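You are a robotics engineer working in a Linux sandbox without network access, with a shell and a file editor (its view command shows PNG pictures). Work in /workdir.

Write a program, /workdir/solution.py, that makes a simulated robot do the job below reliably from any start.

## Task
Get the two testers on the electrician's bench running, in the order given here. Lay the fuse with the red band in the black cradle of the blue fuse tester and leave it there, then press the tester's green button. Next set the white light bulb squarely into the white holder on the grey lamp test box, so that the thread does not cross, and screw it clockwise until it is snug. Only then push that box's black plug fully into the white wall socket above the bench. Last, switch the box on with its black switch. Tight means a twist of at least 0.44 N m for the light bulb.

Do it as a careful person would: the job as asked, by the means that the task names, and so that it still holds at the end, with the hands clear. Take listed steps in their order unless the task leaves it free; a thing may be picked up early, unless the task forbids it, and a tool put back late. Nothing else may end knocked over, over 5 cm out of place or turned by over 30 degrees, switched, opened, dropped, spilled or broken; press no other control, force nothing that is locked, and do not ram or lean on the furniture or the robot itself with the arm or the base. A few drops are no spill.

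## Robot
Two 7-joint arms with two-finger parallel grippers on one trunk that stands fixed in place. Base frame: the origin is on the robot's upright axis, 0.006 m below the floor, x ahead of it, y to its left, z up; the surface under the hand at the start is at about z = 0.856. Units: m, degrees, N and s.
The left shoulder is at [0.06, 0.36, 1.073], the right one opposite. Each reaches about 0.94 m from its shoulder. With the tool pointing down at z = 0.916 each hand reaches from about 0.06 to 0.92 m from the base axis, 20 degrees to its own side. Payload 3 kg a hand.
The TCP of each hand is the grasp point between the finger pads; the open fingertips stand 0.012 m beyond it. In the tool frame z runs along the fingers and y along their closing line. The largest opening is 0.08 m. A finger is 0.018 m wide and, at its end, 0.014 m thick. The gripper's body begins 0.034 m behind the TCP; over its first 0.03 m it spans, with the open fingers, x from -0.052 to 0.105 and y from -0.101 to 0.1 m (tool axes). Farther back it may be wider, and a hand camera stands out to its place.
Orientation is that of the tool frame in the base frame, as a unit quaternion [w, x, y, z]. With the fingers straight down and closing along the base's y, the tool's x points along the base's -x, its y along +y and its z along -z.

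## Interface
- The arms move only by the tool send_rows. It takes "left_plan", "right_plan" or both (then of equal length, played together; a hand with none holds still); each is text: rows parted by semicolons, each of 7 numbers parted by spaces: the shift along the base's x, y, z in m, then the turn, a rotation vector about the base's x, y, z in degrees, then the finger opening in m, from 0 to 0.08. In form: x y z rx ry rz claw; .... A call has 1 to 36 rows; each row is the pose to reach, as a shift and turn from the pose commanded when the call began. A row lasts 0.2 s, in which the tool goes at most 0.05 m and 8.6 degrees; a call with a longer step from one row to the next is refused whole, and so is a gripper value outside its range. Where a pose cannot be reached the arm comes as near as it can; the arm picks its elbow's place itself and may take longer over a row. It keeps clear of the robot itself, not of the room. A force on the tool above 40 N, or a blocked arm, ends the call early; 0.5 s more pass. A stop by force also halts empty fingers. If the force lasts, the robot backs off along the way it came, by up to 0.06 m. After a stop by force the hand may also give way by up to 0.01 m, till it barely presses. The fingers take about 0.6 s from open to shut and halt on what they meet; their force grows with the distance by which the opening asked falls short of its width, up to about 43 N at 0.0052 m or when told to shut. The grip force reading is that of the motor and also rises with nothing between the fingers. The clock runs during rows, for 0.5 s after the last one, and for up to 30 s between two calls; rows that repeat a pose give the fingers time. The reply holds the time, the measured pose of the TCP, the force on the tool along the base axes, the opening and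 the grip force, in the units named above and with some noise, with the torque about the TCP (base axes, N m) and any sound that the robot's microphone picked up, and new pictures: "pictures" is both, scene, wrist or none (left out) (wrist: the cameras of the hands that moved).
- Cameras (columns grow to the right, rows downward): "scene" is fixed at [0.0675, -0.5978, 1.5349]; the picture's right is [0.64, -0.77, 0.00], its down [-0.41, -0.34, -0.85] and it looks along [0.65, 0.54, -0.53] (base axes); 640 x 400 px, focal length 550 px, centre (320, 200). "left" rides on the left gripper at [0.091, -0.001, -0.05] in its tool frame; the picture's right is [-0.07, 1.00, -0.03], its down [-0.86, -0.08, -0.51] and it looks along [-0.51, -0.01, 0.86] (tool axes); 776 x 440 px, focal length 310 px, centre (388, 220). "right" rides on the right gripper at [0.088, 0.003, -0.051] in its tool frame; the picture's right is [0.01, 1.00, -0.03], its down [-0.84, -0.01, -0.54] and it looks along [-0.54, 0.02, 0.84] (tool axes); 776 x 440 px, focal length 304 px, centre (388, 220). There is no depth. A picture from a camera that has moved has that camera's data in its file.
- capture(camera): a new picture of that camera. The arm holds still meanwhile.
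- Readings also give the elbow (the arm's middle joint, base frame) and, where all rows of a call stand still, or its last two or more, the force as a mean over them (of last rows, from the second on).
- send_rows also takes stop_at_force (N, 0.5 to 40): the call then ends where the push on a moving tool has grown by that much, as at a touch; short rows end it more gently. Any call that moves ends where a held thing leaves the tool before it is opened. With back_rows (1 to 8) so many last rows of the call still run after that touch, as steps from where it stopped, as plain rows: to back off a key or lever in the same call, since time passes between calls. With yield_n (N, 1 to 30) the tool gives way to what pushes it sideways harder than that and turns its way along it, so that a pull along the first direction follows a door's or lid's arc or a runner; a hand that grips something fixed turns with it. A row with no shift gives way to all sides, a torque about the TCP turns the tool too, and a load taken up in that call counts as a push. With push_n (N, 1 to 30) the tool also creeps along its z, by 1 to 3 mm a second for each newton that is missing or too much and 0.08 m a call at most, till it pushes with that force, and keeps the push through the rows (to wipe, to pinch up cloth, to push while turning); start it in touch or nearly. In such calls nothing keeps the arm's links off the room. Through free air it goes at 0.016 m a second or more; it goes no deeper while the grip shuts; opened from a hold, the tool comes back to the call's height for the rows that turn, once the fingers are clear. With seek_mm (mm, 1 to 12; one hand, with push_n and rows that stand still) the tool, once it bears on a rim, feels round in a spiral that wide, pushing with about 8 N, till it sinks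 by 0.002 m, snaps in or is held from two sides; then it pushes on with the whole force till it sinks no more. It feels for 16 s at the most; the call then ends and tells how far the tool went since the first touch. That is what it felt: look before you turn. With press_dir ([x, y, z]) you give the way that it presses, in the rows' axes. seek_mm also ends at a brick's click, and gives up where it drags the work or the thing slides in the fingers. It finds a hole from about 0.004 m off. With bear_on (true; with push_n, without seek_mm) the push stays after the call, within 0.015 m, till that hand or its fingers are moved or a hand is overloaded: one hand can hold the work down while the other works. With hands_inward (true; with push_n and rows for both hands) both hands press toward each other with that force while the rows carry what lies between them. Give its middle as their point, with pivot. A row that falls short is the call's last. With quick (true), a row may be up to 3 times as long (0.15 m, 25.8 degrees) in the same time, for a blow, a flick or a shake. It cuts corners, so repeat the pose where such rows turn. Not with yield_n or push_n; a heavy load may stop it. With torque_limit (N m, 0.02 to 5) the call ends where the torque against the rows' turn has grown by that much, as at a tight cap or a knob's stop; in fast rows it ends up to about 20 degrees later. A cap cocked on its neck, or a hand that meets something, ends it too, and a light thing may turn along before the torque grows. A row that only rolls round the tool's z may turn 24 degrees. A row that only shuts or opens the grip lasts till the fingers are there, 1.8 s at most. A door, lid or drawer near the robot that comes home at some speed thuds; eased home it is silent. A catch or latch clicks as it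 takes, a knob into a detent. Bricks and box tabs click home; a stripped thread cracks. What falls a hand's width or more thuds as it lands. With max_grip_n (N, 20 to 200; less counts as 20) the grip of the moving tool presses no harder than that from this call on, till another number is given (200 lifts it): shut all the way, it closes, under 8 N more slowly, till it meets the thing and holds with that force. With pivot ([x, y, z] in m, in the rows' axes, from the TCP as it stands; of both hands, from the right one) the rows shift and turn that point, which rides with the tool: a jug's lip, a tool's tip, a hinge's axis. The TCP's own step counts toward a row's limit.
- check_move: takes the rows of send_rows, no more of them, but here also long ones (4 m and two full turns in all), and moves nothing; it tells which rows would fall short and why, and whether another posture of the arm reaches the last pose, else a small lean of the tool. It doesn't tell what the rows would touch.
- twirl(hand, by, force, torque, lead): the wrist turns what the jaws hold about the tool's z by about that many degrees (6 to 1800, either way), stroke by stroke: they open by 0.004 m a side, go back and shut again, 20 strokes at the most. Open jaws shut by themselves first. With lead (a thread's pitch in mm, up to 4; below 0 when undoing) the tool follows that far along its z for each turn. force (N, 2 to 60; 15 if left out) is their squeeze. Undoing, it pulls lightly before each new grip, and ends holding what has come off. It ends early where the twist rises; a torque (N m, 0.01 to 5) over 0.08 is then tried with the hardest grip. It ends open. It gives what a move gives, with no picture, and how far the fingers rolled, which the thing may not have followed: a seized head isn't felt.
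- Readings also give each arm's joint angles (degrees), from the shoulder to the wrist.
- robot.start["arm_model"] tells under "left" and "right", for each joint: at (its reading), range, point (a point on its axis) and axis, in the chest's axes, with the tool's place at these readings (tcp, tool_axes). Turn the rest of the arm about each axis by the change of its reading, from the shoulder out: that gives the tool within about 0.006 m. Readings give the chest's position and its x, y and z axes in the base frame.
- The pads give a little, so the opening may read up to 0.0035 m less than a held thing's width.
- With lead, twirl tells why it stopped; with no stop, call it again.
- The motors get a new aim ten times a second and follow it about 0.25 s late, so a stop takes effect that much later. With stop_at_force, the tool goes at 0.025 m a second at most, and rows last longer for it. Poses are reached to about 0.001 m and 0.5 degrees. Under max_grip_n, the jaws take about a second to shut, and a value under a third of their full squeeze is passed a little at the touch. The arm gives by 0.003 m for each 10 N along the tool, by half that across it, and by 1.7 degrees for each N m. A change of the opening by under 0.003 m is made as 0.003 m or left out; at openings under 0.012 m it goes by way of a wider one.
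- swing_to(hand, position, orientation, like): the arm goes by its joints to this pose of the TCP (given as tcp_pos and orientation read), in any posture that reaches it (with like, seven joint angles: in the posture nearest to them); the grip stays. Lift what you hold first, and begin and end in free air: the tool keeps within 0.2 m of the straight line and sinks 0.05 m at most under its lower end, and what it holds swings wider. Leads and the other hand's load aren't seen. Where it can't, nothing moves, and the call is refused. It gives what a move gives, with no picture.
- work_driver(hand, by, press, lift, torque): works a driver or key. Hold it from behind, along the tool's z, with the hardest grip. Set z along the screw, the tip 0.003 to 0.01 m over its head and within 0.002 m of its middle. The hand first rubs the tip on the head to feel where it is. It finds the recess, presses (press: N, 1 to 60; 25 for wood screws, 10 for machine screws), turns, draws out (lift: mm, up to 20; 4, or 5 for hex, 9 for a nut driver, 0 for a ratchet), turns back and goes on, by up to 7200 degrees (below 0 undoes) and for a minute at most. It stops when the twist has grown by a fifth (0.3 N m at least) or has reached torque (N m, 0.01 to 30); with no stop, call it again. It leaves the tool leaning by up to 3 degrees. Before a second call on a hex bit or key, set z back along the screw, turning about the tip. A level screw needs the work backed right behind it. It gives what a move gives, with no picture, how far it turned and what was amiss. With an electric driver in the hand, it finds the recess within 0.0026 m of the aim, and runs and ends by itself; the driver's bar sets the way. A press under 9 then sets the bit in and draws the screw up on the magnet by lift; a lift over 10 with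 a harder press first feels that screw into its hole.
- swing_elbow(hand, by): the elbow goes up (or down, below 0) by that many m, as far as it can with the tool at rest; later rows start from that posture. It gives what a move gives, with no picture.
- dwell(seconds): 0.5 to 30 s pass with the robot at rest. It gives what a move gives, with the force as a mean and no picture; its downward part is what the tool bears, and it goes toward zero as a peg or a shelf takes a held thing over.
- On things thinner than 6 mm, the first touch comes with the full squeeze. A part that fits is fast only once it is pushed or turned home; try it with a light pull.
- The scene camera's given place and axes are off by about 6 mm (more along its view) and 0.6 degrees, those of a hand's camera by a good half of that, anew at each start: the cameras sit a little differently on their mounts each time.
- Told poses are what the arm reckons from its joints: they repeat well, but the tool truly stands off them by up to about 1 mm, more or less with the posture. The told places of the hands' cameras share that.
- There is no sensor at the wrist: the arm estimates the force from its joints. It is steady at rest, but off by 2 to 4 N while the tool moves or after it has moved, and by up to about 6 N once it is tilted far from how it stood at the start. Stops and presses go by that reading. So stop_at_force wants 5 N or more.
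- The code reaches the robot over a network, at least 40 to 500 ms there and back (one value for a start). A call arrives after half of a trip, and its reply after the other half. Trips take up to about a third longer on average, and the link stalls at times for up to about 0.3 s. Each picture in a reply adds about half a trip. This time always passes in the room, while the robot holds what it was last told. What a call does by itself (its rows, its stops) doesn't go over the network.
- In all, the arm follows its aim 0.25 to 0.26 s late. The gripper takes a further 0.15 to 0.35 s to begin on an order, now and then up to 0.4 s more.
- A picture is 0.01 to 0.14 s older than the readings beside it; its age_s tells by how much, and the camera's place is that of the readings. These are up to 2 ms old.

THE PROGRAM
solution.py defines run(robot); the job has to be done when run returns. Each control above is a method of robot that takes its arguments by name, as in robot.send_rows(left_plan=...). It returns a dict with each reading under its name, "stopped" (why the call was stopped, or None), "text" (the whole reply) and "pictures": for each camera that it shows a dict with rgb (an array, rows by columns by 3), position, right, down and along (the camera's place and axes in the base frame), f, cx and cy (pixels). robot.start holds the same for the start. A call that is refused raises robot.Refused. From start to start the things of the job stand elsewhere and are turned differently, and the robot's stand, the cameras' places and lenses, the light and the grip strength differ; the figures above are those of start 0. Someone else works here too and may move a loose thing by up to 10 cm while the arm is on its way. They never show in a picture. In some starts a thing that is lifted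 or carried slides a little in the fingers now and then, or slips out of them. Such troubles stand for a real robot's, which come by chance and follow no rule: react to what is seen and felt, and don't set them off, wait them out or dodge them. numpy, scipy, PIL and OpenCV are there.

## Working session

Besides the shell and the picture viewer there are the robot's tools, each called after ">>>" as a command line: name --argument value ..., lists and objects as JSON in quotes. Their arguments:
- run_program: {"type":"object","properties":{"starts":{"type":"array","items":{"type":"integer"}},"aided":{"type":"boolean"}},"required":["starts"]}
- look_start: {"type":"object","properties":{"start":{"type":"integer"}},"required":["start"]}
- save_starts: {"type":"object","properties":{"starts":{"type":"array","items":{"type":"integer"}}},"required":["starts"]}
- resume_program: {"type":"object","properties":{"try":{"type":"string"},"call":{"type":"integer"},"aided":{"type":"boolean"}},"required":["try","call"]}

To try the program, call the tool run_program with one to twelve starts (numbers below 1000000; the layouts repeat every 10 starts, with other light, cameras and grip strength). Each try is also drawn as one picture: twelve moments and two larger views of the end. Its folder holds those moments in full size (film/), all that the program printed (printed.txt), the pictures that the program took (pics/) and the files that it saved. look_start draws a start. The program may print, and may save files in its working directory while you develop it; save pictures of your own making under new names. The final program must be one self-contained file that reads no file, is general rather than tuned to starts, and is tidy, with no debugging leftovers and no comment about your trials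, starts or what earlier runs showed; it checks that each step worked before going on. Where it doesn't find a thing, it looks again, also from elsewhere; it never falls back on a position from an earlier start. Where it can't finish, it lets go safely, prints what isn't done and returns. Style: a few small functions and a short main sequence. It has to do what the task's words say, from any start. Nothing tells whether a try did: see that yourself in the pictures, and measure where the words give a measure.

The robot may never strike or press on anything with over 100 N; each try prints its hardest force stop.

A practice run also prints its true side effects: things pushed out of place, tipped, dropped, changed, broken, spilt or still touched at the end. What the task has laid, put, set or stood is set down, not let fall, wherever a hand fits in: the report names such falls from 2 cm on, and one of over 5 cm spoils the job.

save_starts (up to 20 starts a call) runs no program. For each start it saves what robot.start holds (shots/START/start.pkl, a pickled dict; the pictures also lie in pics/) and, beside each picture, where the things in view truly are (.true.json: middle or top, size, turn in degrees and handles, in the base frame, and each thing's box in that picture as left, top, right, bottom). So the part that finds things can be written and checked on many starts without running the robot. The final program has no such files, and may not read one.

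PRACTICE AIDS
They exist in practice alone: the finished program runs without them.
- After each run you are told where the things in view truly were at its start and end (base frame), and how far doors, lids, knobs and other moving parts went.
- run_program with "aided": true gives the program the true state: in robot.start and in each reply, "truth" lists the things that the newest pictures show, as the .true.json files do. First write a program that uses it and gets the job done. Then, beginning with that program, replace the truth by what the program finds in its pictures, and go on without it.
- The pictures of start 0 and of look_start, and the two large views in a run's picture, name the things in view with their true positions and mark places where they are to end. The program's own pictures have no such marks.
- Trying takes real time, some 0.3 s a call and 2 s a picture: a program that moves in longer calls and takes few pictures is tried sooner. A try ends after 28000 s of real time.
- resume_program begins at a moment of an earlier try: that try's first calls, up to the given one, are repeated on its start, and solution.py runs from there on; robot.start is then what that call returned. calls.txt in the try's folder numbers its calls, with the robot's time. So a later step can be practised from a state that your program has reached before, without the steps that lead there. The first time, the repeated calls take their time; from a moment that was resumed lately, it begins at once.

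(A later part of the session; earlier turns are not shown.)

```bash
cd /workdir && cat dev/src/a_head.py dev/src/b_vision.py
```

```text
"""Test a fuse, then fit a bulb into the lamp test box, plug the box in and switch it on.

Poses are 4 x 4 matrices in the base frame. Things are found by fitting their outlines
to the hand cameras' pictures; moves are chosen against a simple model of the room.
"""
from collections import defaultdict, namedtuple
from contextlib import suppress
from copy import copy
from dataclasses import dataclass, replace
from functools import cache, partial, reduce
from itertools import cycle, islice, product
from operator import itemgetter, mul

import cv2
import numpy as np
from scipy.spatial import ConvexHull
from scipy.spatial.transform import Rotation


class Failed(Exception):
    """An attempt at a step did not work."""


class Blocked(Failed):
    """No clear way was found for a move."""


# ---------------------------------------------------------------- geometry

def pose(place=(0, 0, 0), axes=np.eye(3)):
    matrix = np.eye(4)
    matrix[:3, :3], matrix[:3, 3] = axes, place
    return matrix


def shift(x=0.0, y=0.0, z=0.0):
    return pose((x, y, z))


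def turn(x=0.0, y=0.0, z=0.0):
    """A turn by a rotation vector in degrees."""
    return pose(axes=cv2.Rodrigues(np.radians([x, y, z]))[0])


def lean(heading, pitch=0.0, roll=0.0):
    """The tool pointing down, its fingers raised by pitch toward the heading."""
    return turn(z=heading) @ turn(y=180 - pitch) @ turn(z=roll)


def place(frame):
    return frame[..., :3, 3]


def heading(vector):
    return np.degrees(np.arctan2(vector[1], vector[0]))


def apply(frame, points):
    return np.asarray(points) @ frame[:3, :3].T + frame[:3, 3]


def inverse(frame):
    return pose(-frame[:3, :3].T @ frame[:3, 3], frame[:3, :3].T)


def length(vectors):
    return np.linalg.norm(vectors, axis=-1)


def unit(vectors):
    return vectors / length(vectors)[:, None]


def angle(one, other):
    return np.degrees(np.arctan2(length(np.cross(one, other)), np.dot(one, other)))


def difference(start, end):
    """The shift and the rotation vector (degrees) that lead from start to end."""
    return place(end - start), np.degrees(cv2.Rodrigues(end[:3, :3] @ start[:3, :3].T)[0][:, 0])


def line(poses, step=0.03, degrees=8.0):
    """Closely spaced poses along straight lines through the given ones, the first left out."""
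    path = []
    for start, end in zip(poses, poses[1:]):
        move, spin = difference(start, end)
        count = int(max(length(move) / step, length(spin) / degrees)) + 1
        path += [pose(place(start) + part * move, (turn(*part * spin) @ start)[:3, :3])
                 for part in np.arange(1, count + 1) / count]
    return path


def lattice(low, high, spacing=1.0):
    """Points that fill a block, its corners among them."""
    axes = [np.linspace(a, b, int(np.ceil((b - a) / spacing)) + 1) for a, b in zip(low, high)]
    return np.stack(np.meshgrid(*axes), -1).reshape(-1, 3)


def lathe(profile, sides=24):
    """Points on a body of revolution about z, from (radius, height) pairs."""
    angles = (np.arange(sides) + 0.5) * 2 * np.pi / sides
    return np.array([(r * np.cos(a), r * np.sin(a), z) for r, z in profile for a in angles])


def rounded(low, high, radius):
    """Points on the corners of a block with rounded edges."""
    middle, half = np.add(low, high) / 2, np.subtract(high, low) / 2
    octant = lattice((0, 0, 0), (1, 1, 1), 2)[1:]
    corner = half - radius + radius * octant / length(octant)[:, None]
    return np.vstack([middle + signs * corner for signs in product((-1, 1), repeat=3)])


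# ---------------------------------------------------------------- vision

LIGHT, RED, BLUE = np.eye(3)
FINGER_TIP = lattice((-0.009, 0, -0.012), (0.009, 0.014, 0.012))
FINGER_ROOT = lattice((-0.01, 0.008, -0.04), (0.01, 0.026, -0.02))


def fingers(opening, shape):
    one = shape + (0, opening / 2, 0)
    return [one, one * (1, -1, 1)]


def blur(picture, width):
    return cv2.GaussianBlur(picture, (0, 0), width)


class View:
    """A picture as three tints: brightness, red against green, and blue against yellow."""

    def __init__(self, picture, camera):
        self.camera, self.focal = camera, picture["f"]
        self.centre = np.array([picture["cx"], picture["cy"]]) - 0.5
        red, green, blue = np.moveaxis(picture["rgb"] / np.median(picture["rgb"][::4, ::4], axis=(0, 1)), 2, 0)
        light = (red + green + blue) / 3
        colours = np.dstack([red - green, blue - (red + green) / 2]) / (light[..., None] + 0.15)
        self.tints = np.float32(np.dstack([blur(2 * np.sqrt(light), 0.6), blur(colours, 1)]))

    def project(self, points):
        local = apply(inverse(self.camera), points)
        return self.centre + self.focal * local[..., :2] / np.maximum(local[..., 2:], 0.01)

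    def sample(self, pixels):
        """The tints at an n x m array of pixels; NaN where nothing is seen."""
        if pixels.size == 0:
            return np.zeros((*pixels.shape[:2], 3))
        return cv2.remap(self.tints, np.float32(pixels), None, cv2.INTER_LINEAR, borderValue=(np.nan,) * 3)

    def glows(self, middle):
        """Whether the glass round a place is bright and without any shading."""
        light = self.sample(self.project(middle + lathe([(0.014, -0.005), (0.014, 0.012)]))[None])[0] @ LIGHT
        light = light[np.isfinite(light)]
        return len(light) > 20 and light.mean() > 2.3 and light.std() < 0.01 * light.mean()

    def hide(self, points):
        cv2.fillConvexPoly(self.tints, cv2.convexHull(np.int32(self.project(points))), (np.nan,) * 3)


def part(points, tint, spacing=0.002, bare=lambda normal: True, shiny=False):
    """Samples along the edges of a convex part that stands out from its surround by the tint, if shiny either way.

    A sample holds its place, the edge's direction, the normals of the faces on either side
    (zero for a face that isn't bare), the tint, a weight and whether it is shiny.
    """
    hull, samples = ConvexHull(points), []
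    normals = np.array([normal * bare(normal) for normal in hull.equations[:, :3]])
    for face, corner in product(np.flatnonzero(normals.any(1)), range(3)):
        inner, start, end = points[np.roll(hull.simplices[face], -corner)]
        normal, beyond = normals[face], normals[hull.neighbors[face, corner]]
        if normal @ beyond < 0.9999:
            along = (end - start) * np.sign(np.cross(end - start, normal) @ (start - inner))
            count = int(length(along) / spacing) + 1
            samples += [np.r_[start + (end - start) * (n + 0.5) / count, along, normal, beyond, tint,
                              length(along) / spacing / count, shiny] for n in range(count)]
    return np.array(samples)


class Match(namedtuple("Match", "evidence support frame")):
    """A fitted frame, with the sum and the share of its outline that lies on edges; true if convincing."""

    def __bool__(self):
        return bool(self.support > 0.45 and self.evidence > 12)

    def score(self):
        return self.support + self.evidence / 200


def best_of(matches):
    return max(matches, key=lambda match: match.evidence)


class Shape:
    """A thing's looks: its parts, and the convex body that hides those behind it (if plain, also those before it)."""

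    def __init__(self, body, main, *parts, plain=False):
        self.planes = ConvexHull(body).equations + (0, 0, 0, 0.0005)
        self.main, self.samples, self.plain = main, np.vstack([main, *parts]), plain

    def outline(self, eye, samples):
        """Those samples that show on an outline from a place, and the directions out of it."""
        sight = eye - samples[:, :3]
        front, beyond = (np.einsum("ij,ij->i", samples[:, n:n + 3], sight) > 0 for n in (6, 9))
        samples = samples[front & ~beyond]
        start, end = (points @ self.planes[:, :3].T + self.planes[:, 3] for points in (samples[:, :3], eye))
        crossing = start / (start - end + 1e-12)
        enters = np.where(start > end, crossing, -1 if self.plain else 0).max(1)
        samples = samples[enters >= np.where(start > end, 1, crossing).min(1)]
        outward = np.cross(unit(samples[:, :3] - eye), unit(samples[:, 3:6]))
        samples[:, 15] *= np.minimum(1, 1.25 * length(outward))  # an edge that is seen end on tells little
        return samples, unit(outward)

    def edges(self, frame, view, reach):
        """Look for edges up to reach pixels beside the outline.

        Gives for each sample: how its outline moves with the six freedoms of the frame,
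        the edge's offset, the edge's strength (0 to 1) and the sample's weight.
        """
        camera = inverse(frame) @ view.camera
        samples, outward = self.outline(place(camera), self.samples)
        points, rays = samples[:, :3], samples[:, :3] - place(camera)
        outward /= length(outward @ camera[:3, :2])[:, None]
        motion = outward * (view.focal / (rays @ camera[:3, 2]))[:, None]
        steps = np.arange(-reach - 1.5, reach + 1.6, 0.5)
        pixels = view.project(apply(frame, points))[:, None] + steps[:, None] * (outward @ camera[:3, :2])[:, None]
        profiles = np.sum(view.sample(pixels) * samples[:, None, 12:15], 2)
        seen = np.isfinite(profiles[:, np.abs(steps) <= 2]).all(1)
        drops = profiles[seen, :-4] - profiles[seen, 4:]
        drops = np.where(samples[seen, 16:], np.abs(drops), drops)
        before, drop, after, steps = drops[:, :-2], drops[:, 1:-1], drops[:, 2:], steps[3:-3]
        peaks = np.where((drop > before) & (drop >= after), np.maximum(drop, 0), 0)
        offsets = steps + np.where(peaks > 0, (after - before) / (8 * drop - 4 * before - 4 * after + 1e-6), 0)
        best = np.arange(len(drop)), np.argmax(np.tanh(peaks / 2) / (1 + (steps / reach) ** 2), 1)
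        return np.c_[motion, np.cross(points, motion)][seen], offsets[best], np.minimum(peaks[best], 1), samples[seen, 15]

    def fit(self, frame, views, slack, widest=8, axes=np.eye(3)):
        """Move the frame till the outline lies on edges; slack (mm, degrees) is its freedom along the axes."""
        modes, moved = np.kron(np.eye(2), axes) * np.r_[np.divide(slack[:3], 1000), np.radians(slack[3:])], np.zeros(6)
        for reach in np.geomspace(max(widest, 8), 2, 7).round():
            motion, offsets, strengths, weights = map(
                np.concatenate, zip(*(self.edges(frame, view, reach) for view in views)))
            motion, step = motion @ modes, np.zeros(6)
            for scale in (reach, reach / 2, reach / 3):
                trust = weights * strengths / (1 + ((offsets - motion @ step) / scale) ** 2) ** 2 / 2
                step = np.linalg.solve((motion.T * trust) @ motion + np.eye(6), (motion.T * trust) @ offsets - moved)
            moved, step = moved + step, modes @ step
            frame = frame @ shift(*step[:3]) @ turn(*np.degrees(step[3:]))
        agreement = weights @ (strengths / (1 + offsets ** 4))
        return Match(agreement - 0.35 * weights.sum(), agreement / (weights.sum() + 10), frame)


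@dataclass(eq=False)
class Thing:
    name: str
    shape: Shape
    grain: float  # the step of a search for it
    rests: list  # the heights and turns in which it may lie
    slack: tuple  # how far it may be off such a rest, in mm and degrees
    bulk: list  # the corners of blocks that enclose it, in mm
    lookalike: float = 0  # the score that other things may reach with its shape

    def surface(self):
        return balls(np.vstack([lattice(*MM * np.array(corners), 0.03) for corners in self.bulk]))

    def contrast(self, frame, view, offsets):
        """How well the main part stands out from its surround, with the frame shifted by each offset."""
        samples, outward = self.shape.outline(place(inverse(frame) @ view.camera), self.shape.main)
        if len(samples) == 0:
            return np.zeros(len(offsets))
        spread = np.searchsorted(np.cumsum(samples[:, 15]), np.linspace(0, 0.95, 20) * samples[:, 15].sum())
        inside, outside = (view.sample(view.project(offsets[:, None] + apply(frame, probes[spread])))
                           for probes in (samples[:, :3] + way * self.grain * outward for way in (-1, 1)))
        steps = np.tanh((inside - outside) @ samples[0, 12:15] / 2)
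        return np.where(np.isfinite(steps), steps, 0.3).mean(1)

    def guesses(self, views, ground, low, high):
        """The likeliest frames within a rectangle on the ground frame."""
        offsets = lattice((-0.06, -0.06, 0), (0.06, 0.06, 0), self.grain)
        for height, turned in self.rests:
            frames = [ground @ pose(middle) @ turned for middle in lattice((*low, height), (*high, height), 0.115)]
            scores = np.array([sum(self.contrast(frame, view, offsets) for view in views) for frame in frames])
            for tile in np.argsort(-scores.max(1))[:2 + len(frames) // 20]:
                yield pose(offsets[scores[tile].argmax()]) @ frames[tile]

    def fit(self, views, guesses):
        """The best match that one of the guessed frames leads to, whichever way round."""
        matches = []
        for frame in guesses:
            scale = max(view.focal / length(place(frame - view.camera)) for view in views)
            matches.append(self.shape.fit(frame, views, self.slack, 1.5 * self.grain * scale))
        frames = [match.frame for match in sorted(matches, key=lambda match: -match.evidence)[:4]]
        frames += [frames[0] @ turn(z=yaw) for yaw in (90, 180, 270)]
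        return best_of(self.shape.fit(frame, views, self.slack) for frame in frames)

    def fit_in_hand(self, view, tool, grip):
        """The match between the fingers: as it was gripped, unless it clearly has slid or pivoted since."""
        def likelihood(match):
            slide, pivot = difference(tool, match.frame @ grip)
            return match.score() - 10 * length(slide) - length(pivot) / 130

        fit = partial(self.shape.fit, views=[view], axes=grip[:3, :3])
        changes = product(lattice((-0.007, 0, -0.007), (0.007, 0, 0.007), 0.007), range(-28, 29, 14))
        stayed = best_of(fit(tool @ inverse(grip), slack=(1.2, 0.7, 1.2, 0.7, 0.9, 0.7), widest=n) for n in (8, 20))
        moved = max((fit(tool @ pose(slide) @ turn(y=pivot) @ inverse(grip), slack=(4, 1.5, 4, 3, 5, 3), widest=20)
                     for slide, pivot in changes), key=likelihood)
        return moved if likelihood(moved) > 1.3 * likelihood(stayed) + 0.07 else stayed
```

```bash
cd /workdir && cat dev/src/bb_things.py dev/src/c_arm.py
```

```text
# ---------------------------------------------------------------- the things (sizes in mm)

MM = 0.001
UPRIGHT = np.eye(4)


def rod(radius, start, end, frame=UPRIGHT, sides=24):
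    return MM * apply(frame, lathe([(radius, start), (radius, end)], sides))


def slab(low, high):
    return lattice(MM * np.array(low), MM * np.array(high))


def pads_shape():
    profile = ((-8, -5.4), (10.2, -5.4), (10.2, 9), (0, 12), (-8, 11.5))
    pads = fingers(0.08, MM * np.array([(x, y, z) for y in (0, 8.4) for x, z in profile]))
    return Shape(pads[0], *(part(pad, -8 * LIGHT) for pad in pads))


def fuse_shape(colour):
    def side(normal):
        return abs(normal[0]) < 0.5

    band, white, core = (rod(radius, -end, end, turn(y=90), 8) for radius, end in ((9.4, 3.2), (9.1, 14.9), (9, 23)))
    whole = MM * apply(turn(y=90), lathe([(7.8, -25), (9.3, -23), (9.3, 23), (7.8, 25)], 8))
    return Shape(core, part(band, colour, 0.001, side), part(white, 8 * LIGHT, 0.003, side), part(whole, 25 * BLUE, 0.003))


def tester_shape():
    case = MM * rounded((-124, -19, -50), (33, 111, -9), 8)
    brass = (slab((-101.5, y, -5.5), (-68.5, y + 17.7, -5.3)) for y in (17.15, 57.15))
    return Shape(case, part(case, 4 * BLUE, 0.005), part(rod(9, -6, -1, shift(-1.5)), -5 * RED - 2 * BLUE),
                 part(slab((-15, 24, -8), (15, 94.4, -7.8)), 4 * LIGHT),
                 *(part(contact, 3 * LIGHT - 3 * BLUE) for contact in brass))


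def bulb_shape():
    glass = MM * lathe([(14, -55.5), (29.5, -19.9), (30.2, -0.9), (21.5, 18.2), (9.5, 25)])
    return Shape(glass, part(glass, 6 * LIGHT + 12 * BLUE), part(rod(13, -79.5, -55.5), -10 * LIGHT))


def box_shape():
    case = MM * rounded((-60, -70, -95), (140, 70, -25), 6.5)
    return Shape(case, part(case, 30 * BLUE, 0.006), part(rod(20, -25, 0), 10 * LIGHT),
                 part(rod(15.1, -0.2, 0), -6 * LIGHT), part(slab((79.4, -71, -75), (100.6, -70, -45)), -10 * LIGHT))


def plug_shape():
    body, outlet = MM * rounded((-18, -20, -12), (18, 20, 12), 6.4), shift(z=1.8) @ turn(x=90)
    pins = (MM * apply(shift(x), lathe([(2.35, -12), (2.35, -29), (1, -31)])) for x in (-9.5, 9.5))
    return Shape(body, part(body, -8 * LIGHT), part(rod(5.25, 20, 34.3, outlet), -8 * LIGHT, 0.001),
                 part(rod(3, 34.3, 42, outlet), -8 * LIGHT, bare=lambda normal: abs(normal[1]) < 0.5),
                 *(part(pin, 8 * LIGHT + 12 * BLUE, bare=lambda normal: normal[2] < 0.5, shiny=True) for pin in pins),
                 plain=True)


def socket_shape():
    plate = slab((0, -41.5, -41.5), (6.9, 41.5, 41.5))
    holes = (rod(2.75, 0, 0.3, shift(y=y, z=-0.4) @ turn(y=90)) for y in (-9.5, 9.5))
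    return Shape(plate, part(plate, 8 * LIGHT, 0.004), part(rod(24.1, 0, 0.3, turn(y=90)), 8 * LIGHT, 0.006),
                 *(part(hole, -5 * LIGHT, 0.0006) for hole in holes))


def rests(height, step, tilt=UPRIGHT, span=360):
    return [(height, turn(z=yaw) @ tilt) for yaw in range(0, span, step)]


PADS = pads_shape()
SOCKET = Thing("wall socket", socket_shape(), 0.015, [(0.17, turn(z=yaw)) for yaw in (-10, 0, 10)],
               (30, 30, 15, 0, 0, 10), [((0, -42, -42), (42, 42, 42))])
FUSE, BLUE_FUSE, YELLOW_FUSE = (
    Thing(name + " fuse", fuse_shape(colour), 0.0033, rests(0.009, 30, span=180) + rests(0.051, 30, span=180),
          (10, 10, 4, 0, 3, 20), [((-25, -9, -9), (25, 9, 9))])
    for name, colour in (("red", 4 * RED + 2 * BLUE), ("blue", 3 * BLUE), ("yellow", -3 * BLUE - 2 * RED)))
TESTER = Thing("fuse tester", tester_shape(), 0.015, rests(0.05, 20), (10, 10, 3, 0, 0, 20),
               [((-125, -20, -50), (35, 112, -9)), ((-108, 11, -9), (-62, 81, 1)), ((-10, -10, -9), (10, 10, 0))])
BULB = Thing("bulb", bulb_shape(), 0.008, rests(0.08, 360) + rests(0.153, 360) + rests(0.033, 30, turn(x=78)),
             (10, 10, 10, 10, 10, 0),
             [((-18, -18, 10), (18, 18, 25)), ((-27, -27, -40), (27, 27, 10)), ((-13, -13, -80), (13, 13, -40))])
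BOX = Thing("lamp test box", box_shape(), 0.015, rests(0.095, 15), (10, 10, 3, 0, 0, 20),
            [((-60, -70, -95), (140, 70, -25)), ((-19, -19, -25), (19, 19, 0))])
PLUG = Thing("plug", plug_shape(), 0.007,
             [rest for tilt in (0, 35, -30, -60) for rest in rests(0.031 - abs(tilt) / 8000, 30, turn(x=tilt))]
             + rests(0.17, 360, turn(y=-90) @ turn(z=-90)),
             (10, 10, 3, 10, 10, 20), [((-17, -19, -12), (17, 19, 12)), ((-12, -2, -31), (12, 2, -12))], 0.86)

CRADLE = shift(-0.085, 0.046, 0.001) @ turn(z=90)  # the fuse's place, from the tester's button
HOLDER = shift(z=0.06)  # the bulb's place before it is turned, from the holder's mouth
SWITCH = shift(0.09, -0.07, -0.06)  # the lever's pivot, from the holder's mouth
CORD = (0.16, 0, -0.07)  # where the cord leaves the box, from the holder's mouth
SLEEVE = (0, -0.05, 0)  # where the cord leaves the plug
CORD_LENGTH = 0.255  # as far as the cord surely reaches between its stiff ends
PLUGGED = shift(-0.012) @ turn(y=-90) @ turn(z=-90)  # the plug's place with its cord down, from the socket


# ---------------------------------------------------------------- clearance

def balls(points, radius=0.0):
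    return np.insert(np.asarray(points, float), 3, radius, axis=-1)


BOTTOM = np.array([0, 0, 1, -1])  # gives a sphere's lowest height
CAMERA = np.array([0.09, 0, -0.05])
HAND = np.vstack([
    balls(lattice((-0.01, -0.092, -0.1), (0.01, 0.092, -0.044), 0.024), 0.009),
    balls(lattice((-0.052, -0.016, -0.085), (-0.032, 0.016, -0.035))),
    balls([(0.093, 0, -0.068), (0.06, 0, -0.085)], 0.021),
    balls([(-0.04, -0.04, -0.127), (-0.055, -0.055, -0.127)], 0.028),
    balls([(0, 0, z) for z in np.linspace(-0.265, -0.125, 6)], 0.048)])


def swept(spheres, path):
    """Spheres that ride on the tool, for each pose of a path."""
    path = np.asarray(path)
    return balls(spheres[:, :3] @ path[:, :3, :3].swapaxes(1, 2) + place(path)[:, None], spheres[:, 3])


def hand(opening):
    return np.vstack([HAND, *map(balls, fingers(opening, FINGER_ROOT))])


def gaps(spheres, blocks):
    """The gap from each sphere (x, y, z, radius) to the nearest of the blocks (frame, low, high)."""
    frames, low, high = map(np.float32, zip(*blocks))
    local = frames[:, :3, :3].swapaxes(1, 2) @ (np.float32(spheres.reshape(-1, 4).T[:3]).copy() - frames[:, :3, 3:])
    out = np.maximum(low[..., None] - local, local - high[..., None])
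    nearest = np.min(np.linalg.norm(np.maximum(out, 0), axis=1) + np.minimum(out.max(1), 0), 0)
    return nearest.reshape(spheres.shape[:-1]) - spheres[..., 3]


def clearance(spheres, blocks):
    return gaps(spheres, blocks).min()


def hand_clearance(path, opening, blocks):
    """The gap that the hand keeps along a path; the fingertips may come closer."""
    tips = balls(np.vstack(fingers(opening, FINGER_TIP - (0, 0, 0.004))))
    return min(clearance(swept(hand(opening), path), blocks), 4 * clearance(swept(tips, path), blocks))


# ---------------------------------------------------------------- arms

# Poses to go through in straight lines; hold is the tool's pose on a thing, which a swing then takes to the later poses.
Option = namedtuple("Option", "cost poses opening hold later", defaults=[0.08, None, ()])
WIDEST_ANGLES = np.radians([(-118, -95, -135, 0, -180, -22, -210), (118, 95, 135, 163, 180, 150, 210)])
LONG_WAY = 8  # the cost of turning a load by more than half a turn
LEVERS = np.array([0.6, 0.6, 0.5, 0.5, 0.25, 0.3, 0.12])  # about how far the hand is from each joint's axis
EASY_POSTURE = np.radians([0, 20, 0, 100, 0, 55, 0])
SEED_POSTURES = EASY_POSTURE + np.radians([50, 20, 80, 20, 160, 40, 170]) * np.random.default_rng(0).uniform(-1, 1, (60, 7))


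class Chain:
    """An arm's kinematics, for many postures at once: each is a row of joint angles in radians."""

    def __init__(self, model, chest):
        self.zero = np.radians(model["at"])
        self.low, self.high = np.clip(np.radians(model["range"]).T, *WIDEST_ANGLES)
        self.tool = chest @ pose(model["tcp"], np.transpose(model["tool_axes"]))
        self.hinges = [chest @ pose(point, Rotation.align_vectors(axis, (0, 0, 1))[0].as_matrix())
                       for point, axis in zip(model["point"], model["axis"])]
        self.links = [inverse(one) @ other for one, other in zip(self.hinges, self.hinges[1:] + [self.tool])]

    def forward(self, postures):
        """The frames of the seven joints, each with its axis along z, and of the tool."""
        frames = [np.tile(self.hinges[0], (len(postures), 1, 1))]
        for link, change in zip(self.links, np.transpose(postures - self.zero)):
            spin = np.tile(np.eye(4), (len(postures), 1, 1))
            spin[:, :2, :2] = np.transpose([[np.cos(change), np.sin(change)], [-np.sin(change), np.cos(change)]])
            frames.append(frames[-1] @ spin @ link)
        return np.array(frames)

    def solve(self, goal, postures, rounds=25):
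        """Postures near the given ones that reach the goal, and which of them do."""
        for _ in range(rounds):
            frames = self.forward(postures)
            axes, tools = frames[:7, :, :3, 2], frames[7]
            reached = np.abs(goal - tools).max((1, 2)) < 5e-4
            if reached.all():
                break
            error = np.c_[place(goal - tools), np.cross(tools[:, :3, :3], goal[:3, :3], axis=-2).sum(2) / 2]
            motions = np.dstack([np.cross(axes, place(tools - frames[:7])), axes]).swapaxes(0, 1)
            unstopped = self.step(postures, motions, error) != postures
            postures = self.step(postures, motions * unstopped[..., None], error)
        return postures, reached

    def step(self, postures, motions, error):
        """One damped step against the tool's error, within the joints' limits."""
        change = motions @ np.linalg.solve(motions.swapaxes(1, 2) @ motions + 1e-4 * np.eye(6), error[..., None])
        change = change[..., 0] / np.maximum(1, np.abs(change).max(1) / 0.4)
        return self.limited(postures + change)

    def limited(self, postures, slack=0.06):
        return np.clip(postures, self.low + slack, self.high - slack)

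    def follow(self, path, firsts):
        """The series of postures that follow a path on from each of the first ones, as far as they can."""
        series = np.array(firsts)[:, None]
        for goal in path:
            if len(series):
                postures, reached = self.solve(goal, 0.7 * series[:, -1] + 0.3 * self.limited(series[:, -1], 0.45), 8)
                smooth = np.abs(postures - series[:, -1]).max(1) < 0.5
                series = np.hstack([series, postures[:, None]])[reached & smooth]
        return series

    def winding(self, *posture):
        """The tool's turn as a quaternion; those of two postures point apart if it turns the long way between them."""
        axes = np.array(self.hinges)[:, :3, 2]
        return reduce(mul, Rotation.from_rotvec(axes * (posture - self.zero)[:, None])).as_quat()

    def limbs(self, postures):
        """Spheres round the elbow, the forearm and the wrist."""
        elbow, wrist = self.forward(postures)[[3, 5]]
        return np.hstack([balls(np.linspace(place(elbow), place(wrist), 6, axis=1), 0.075),
                          swept(balls([(0, 0, -0.07), (0, 0, 0.07)], 0.055), wrist)])

    def strain(self, postures):
        """A cost that grows near joint limits, near full stretch and with joint travel."""
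        slack = np.minimum(postures - self.low, self.high - postures).min(0)
        slack[3] = min(slack[3], postures[:, 3].min() - 0.6)
        awkward = np.abs(postures - EASY_POSTURE)[:, [0, 2, 4]].mean()
        travel = np.abs(np.diff(postures, axis=0)).sum()
        return 3 * np.maximum(0.3 - slack, 0).sum() + 0.5 * awkward + 0.03 * travel


class Arm:
    """One arm with its gripper and its camera."""

    def __init__(self, robot, side):
        self.robot, self.side = robot, side
        chest = pose(robot.start["chest position"], np.transpose(robot.start["chest axes"]))
        self.chain = Chain(robot.start["arm_model"][side], chest)
        self.random = np.random.default_rng(0)
        self.mount_error = np.eye(4)
        self.opening = 0.08
        self.sounds = ""
        self.load = None
        self.way_back = []
        self.read(robot.start, UPRIGHT)

    def read(self, reply, aim):
        """Take over the readings after a move to an aim; tell whether it ran to its end."""
        w, x, y, z = reply[self.side + "_orientation"]
        self.tool = pose(reply[self.side + "_tcp_pos"], Rotation.from_quat([x, y, z, w]).as_matrix())
        self.joints = np.radians(reply[self.side + "_joint angles"])
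        self.width = reply[self.side + "_gripper_width"]
        move, spin = difference(self.tool, aim)
        self.aim = self.tool if reply["stopped"] or length(move) > 0.01 or length(spin) > 4 else aim
        self.sounds += str(reply.get("heard", ""))
        return not reply["stopped"]

    def play(self, path, **limits):
        for first in range(0, len(path), 36):
            goals = path[first:first + 36]
            rows = [np.r_[(*difference(self.aim, goal), self.opening)] for goal in goals]
            plan = "; ".join(" ".join(f"{value:.5f}" for value in row) for row in rows)
            if not self.read(self.robot.send_rows(**{self.side + "_plan": plan}, **limits), goals[-1]):
                return False
        return True

    def move(self, *poses, step=0.03, degrees=7.0):
        """Go through the poses in straight lines."""
        if not self.play(line([self.aim, *poses], step, degrees)):
            raise Failed(f"the {self.side} hand was stopped on its way")

    def feel(self, goal, force, *via):
        """Go slowly toward the goal; tell whether a touch ended the move."""
        return not self.play(line([self.aim, *via, goal], 0.002), stop_at_force=force)

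    def push(self, path, direction, force, **seeking):
        """Go along a path while pressing in a direction."""
        self.play(path, push_n=force, press_dir=direction.tolist(), **seeking)
        self.aim = self.tool

    def grip(self, opening):
        self.opening = opening
        self.play([self.aim] * 4)

    def picture(self):
        picture = self.robot.capture(camera=self.side)["pictures"][self.side]
        told = pose(picture["position"], np.transpose([picture[axis] for axis in ("right", "down", "along")]))
        return View(picture, self.tool @ self.mount_error @ inverse(self.tool) @ told)

    def look(self):
        """A picture with the fingers blanked out."""
        view = self.picture()
        for finger in fingers(self.width - 0.001, 1.1 * np.vstack([FINGER_TIP, FINGER_ROOT])):
            view.hide(apply(self.tool, finger))
        return view

    def calibrate(self):
        """Correct the camera's place by where it sees the open finger pads."""
        views = [self.picture()]
        match = best_of(PADS.fit(self.tool @ pose(offset), views, (8, 8, 8, 0.5, 0, 0.5), 20)
                        for offset in lattice((-0.004,) * 3, (0.004,) * 3))
        if match.support < 0.4:
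            raise Failed(f"the {self.side} camera does not see the fingers")
        self.mount_error = inverse(match.frame) @ self.tool @ self.mount_error

    def body(self, postures):
        """Spheres round the arm, the hand and its load in these postures."""
        spheres = [hand(self.width), *map(balls, fingers(self.width, FINGER_TIP))]
        if self.load:
            spheres.extend(swept(self.load[0].surface(), [inverse(self.load[1])]))
        return np.hstack([swept(np.vstack(spheres), self.chain.forward(postures)[7]), self.chain.limbs(postures)])

    def choose(self, options, blocks, from_here=False, margin=0.003, wanted=0.02, patience=25, dearest=np.inf):
        """The best option that is in reach and keeps the margin from the blocks, and the posture to begin it in."""
        def crowding(gap):
            return 5 * max(0, 1 - gap / wanted) ** 3 if gap > margin else np.inf

        def legs(option):
            return [(option.opening, *np.ravel(poses)) for poses in (option.poses, option.later) if len(poses)]

        def path(poses):
            poses = np.reshape(poses, (-1, 4, 4))
            return line([self.tool if from_here else poses[0], *poses])

        @cache
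        def tightness(opening, *poses):
            return crowding(hand_clearance(path(poses), opening, blocks))

        @cache
        def tracks(_, *poses):
            """The costs of following a leg in various postures, with the first and the last of these."""
            firsts, reached = self.chain.solve(path(poses)[0], [self.joints] if from_here else SEED_POSTURES)
            return [(self.chain.strain(series) + crowding(clearance(self.chain.limbs(series), blocks) / 2),
                     series[0], series[-1]) for series in self.chain.follow(path(poses), np.array(firsts)[reached])]

        def travel(joints, goal, loaded):
            """The cost of a swing; a load is best turned the short way, or a cord might wind round the hand."""
            return 0.15 * np.abs(goal - joints).sum() + LONG_WAY * bool(loaded and winding(*joints) @ winding(*goal) < 0)

        best, best_cost, winding = None, dearest, cache(self.chain.winding)
        ranked = [(option.cost + sum(tightness(*leg) for leg in legs(option)), option) for option in options]
        for least, option in sorted(ranked, key=itemgetter(0)):
            if least + 0.4 >= best_cost or best and patience <= 0:
                break
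            plans = [(least, [], self.joints)]
            for leg in legs(option):
                plans = plans and [min(((so_far + cost + travel(joints, first, firsts or self.load), [*firsts, first], last)
                                        for so_far, firsts, joints in plans), key=itemgetter(0))
                                   for cost, first, last in tracks(*leg) if cost < np.inf]
            patience -= bool(plans)
            for cost, firsts, _ in plans:
                if cost < best_cost:
                    best, best_cost = (option, firsts[0]), cost
        if best is None:
            raise Blocked(f"the {self.side} hand finds no clear way")
        return best

    def route(self, goal, lack):
        """Stops of a swing to the goal: drafts are bent till one has room, by ever milder standards."""
        def draft():
            stops = [self.joints, *self.way_back[:self.random.integers(len(self.way_back) + 1) * (rigour < 0.5)]]
            via = self.random.normal((stops[-1] + goal) / 2, 0.8 * np.sqrt(1 - rigour))
            return evenly([*stops, self.chain.limited(via), goal])

        for rigour in np.geomspace(1, 0.06, 24):
            band = min((draft() for _ in range(12 if rigour < 1 else 1)), key=lambda band: lack(band, rigour).max())
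            for _ in range(40):
                if lack(band, rigour).max() < 0.003:
                    self.way_back = shortcut(list(band), lambda *ends: lack(evenly(ends), rigour).max() < 0.004)[::-1]
                    return self.way_back[::-1]
                band = evenly([self.joints, *self.chain.limited(bent(band, partial(lack, rigour=rigour))[1:-1]), goal])
        raise Blocked(f"the {self.side} arm finds no clear way")

    def swing(self, postures):
        """Go through the postures; where one is refused, take the same way in a posture of the arm's choice."""
        for joints, tool in zip(postures, self.chain.forward(postures)[7]):
            x, y, z, w = Rotation.from_matrix(tool[:3, :3]).as_quat().tolist()
            try:
                reply = self.robot.swing_to(hand=self.side, position=place(tool).tolist(), orientation=[w, x, y, z],
                                            like=np.degrees(joints).tolist())
            except self.robot.Refused:
                self.move(*self.chain.forward(joint_line([self.joints, joints], 0.1))[7])
            else:
                if not self.read(reply, tool):
                    raise Failed(f"the {self.side} arm was stopped on its way")


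def joint_line(stops, step):
    """Postures at most a step apart through the given ones, the first left out."""
    return [joints for start, end in zip(stops, stops[1:])
            for joints in np.linspace(start, end, int(np.abs(end - start).max() / step) + 2)[1:]]


def evenly(stops):
    """Postures along the given ones, so spaced that the hand goes about as far from each to the next."""
    marks = np.cumsum([0, *length(np.diff(stops, axis=0) * LEVERS)])
    parts = np.linspace(0, marks[-1], int(marks[-1] / 0.015) + 3)
    return np.transpose([np.interp(parts, marks, angles) for angles in np.transpose(stops)])


def bent(band, lack):
    """A band of postures pushed one step out of wherever it lacks room."""
    lacks = lack(band)
    tight = np.flatnonzero(lacks)
    slopes = ([lack(band[tight] + nudge) for nudge in np.diag(0.004 / LEVERS)] - lacks[tight]).T / 0.004
    steps = np.minimum(lacks[tight] / (length(slopes) ** 2 + 0.01), 0.03 / (length(slopes) + 0.01))
    shares = np.exp(-np.subtract.outer(np.arange(len(band)), tight) ** 2 / 12)
    return band - shares * steps @ slopes / LEVERS / shares.sum(1, keepdims=True).clip(1)


def shortcut(stops, free):
    """The stops without those that can be skipped."""
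    last = next((n for n in range(len(stops) - 1, 1, -1) if free(stops[0], stops[n])), 1)
    return stops[:1] + shortcut(stops[last:], free) if stops else []
```

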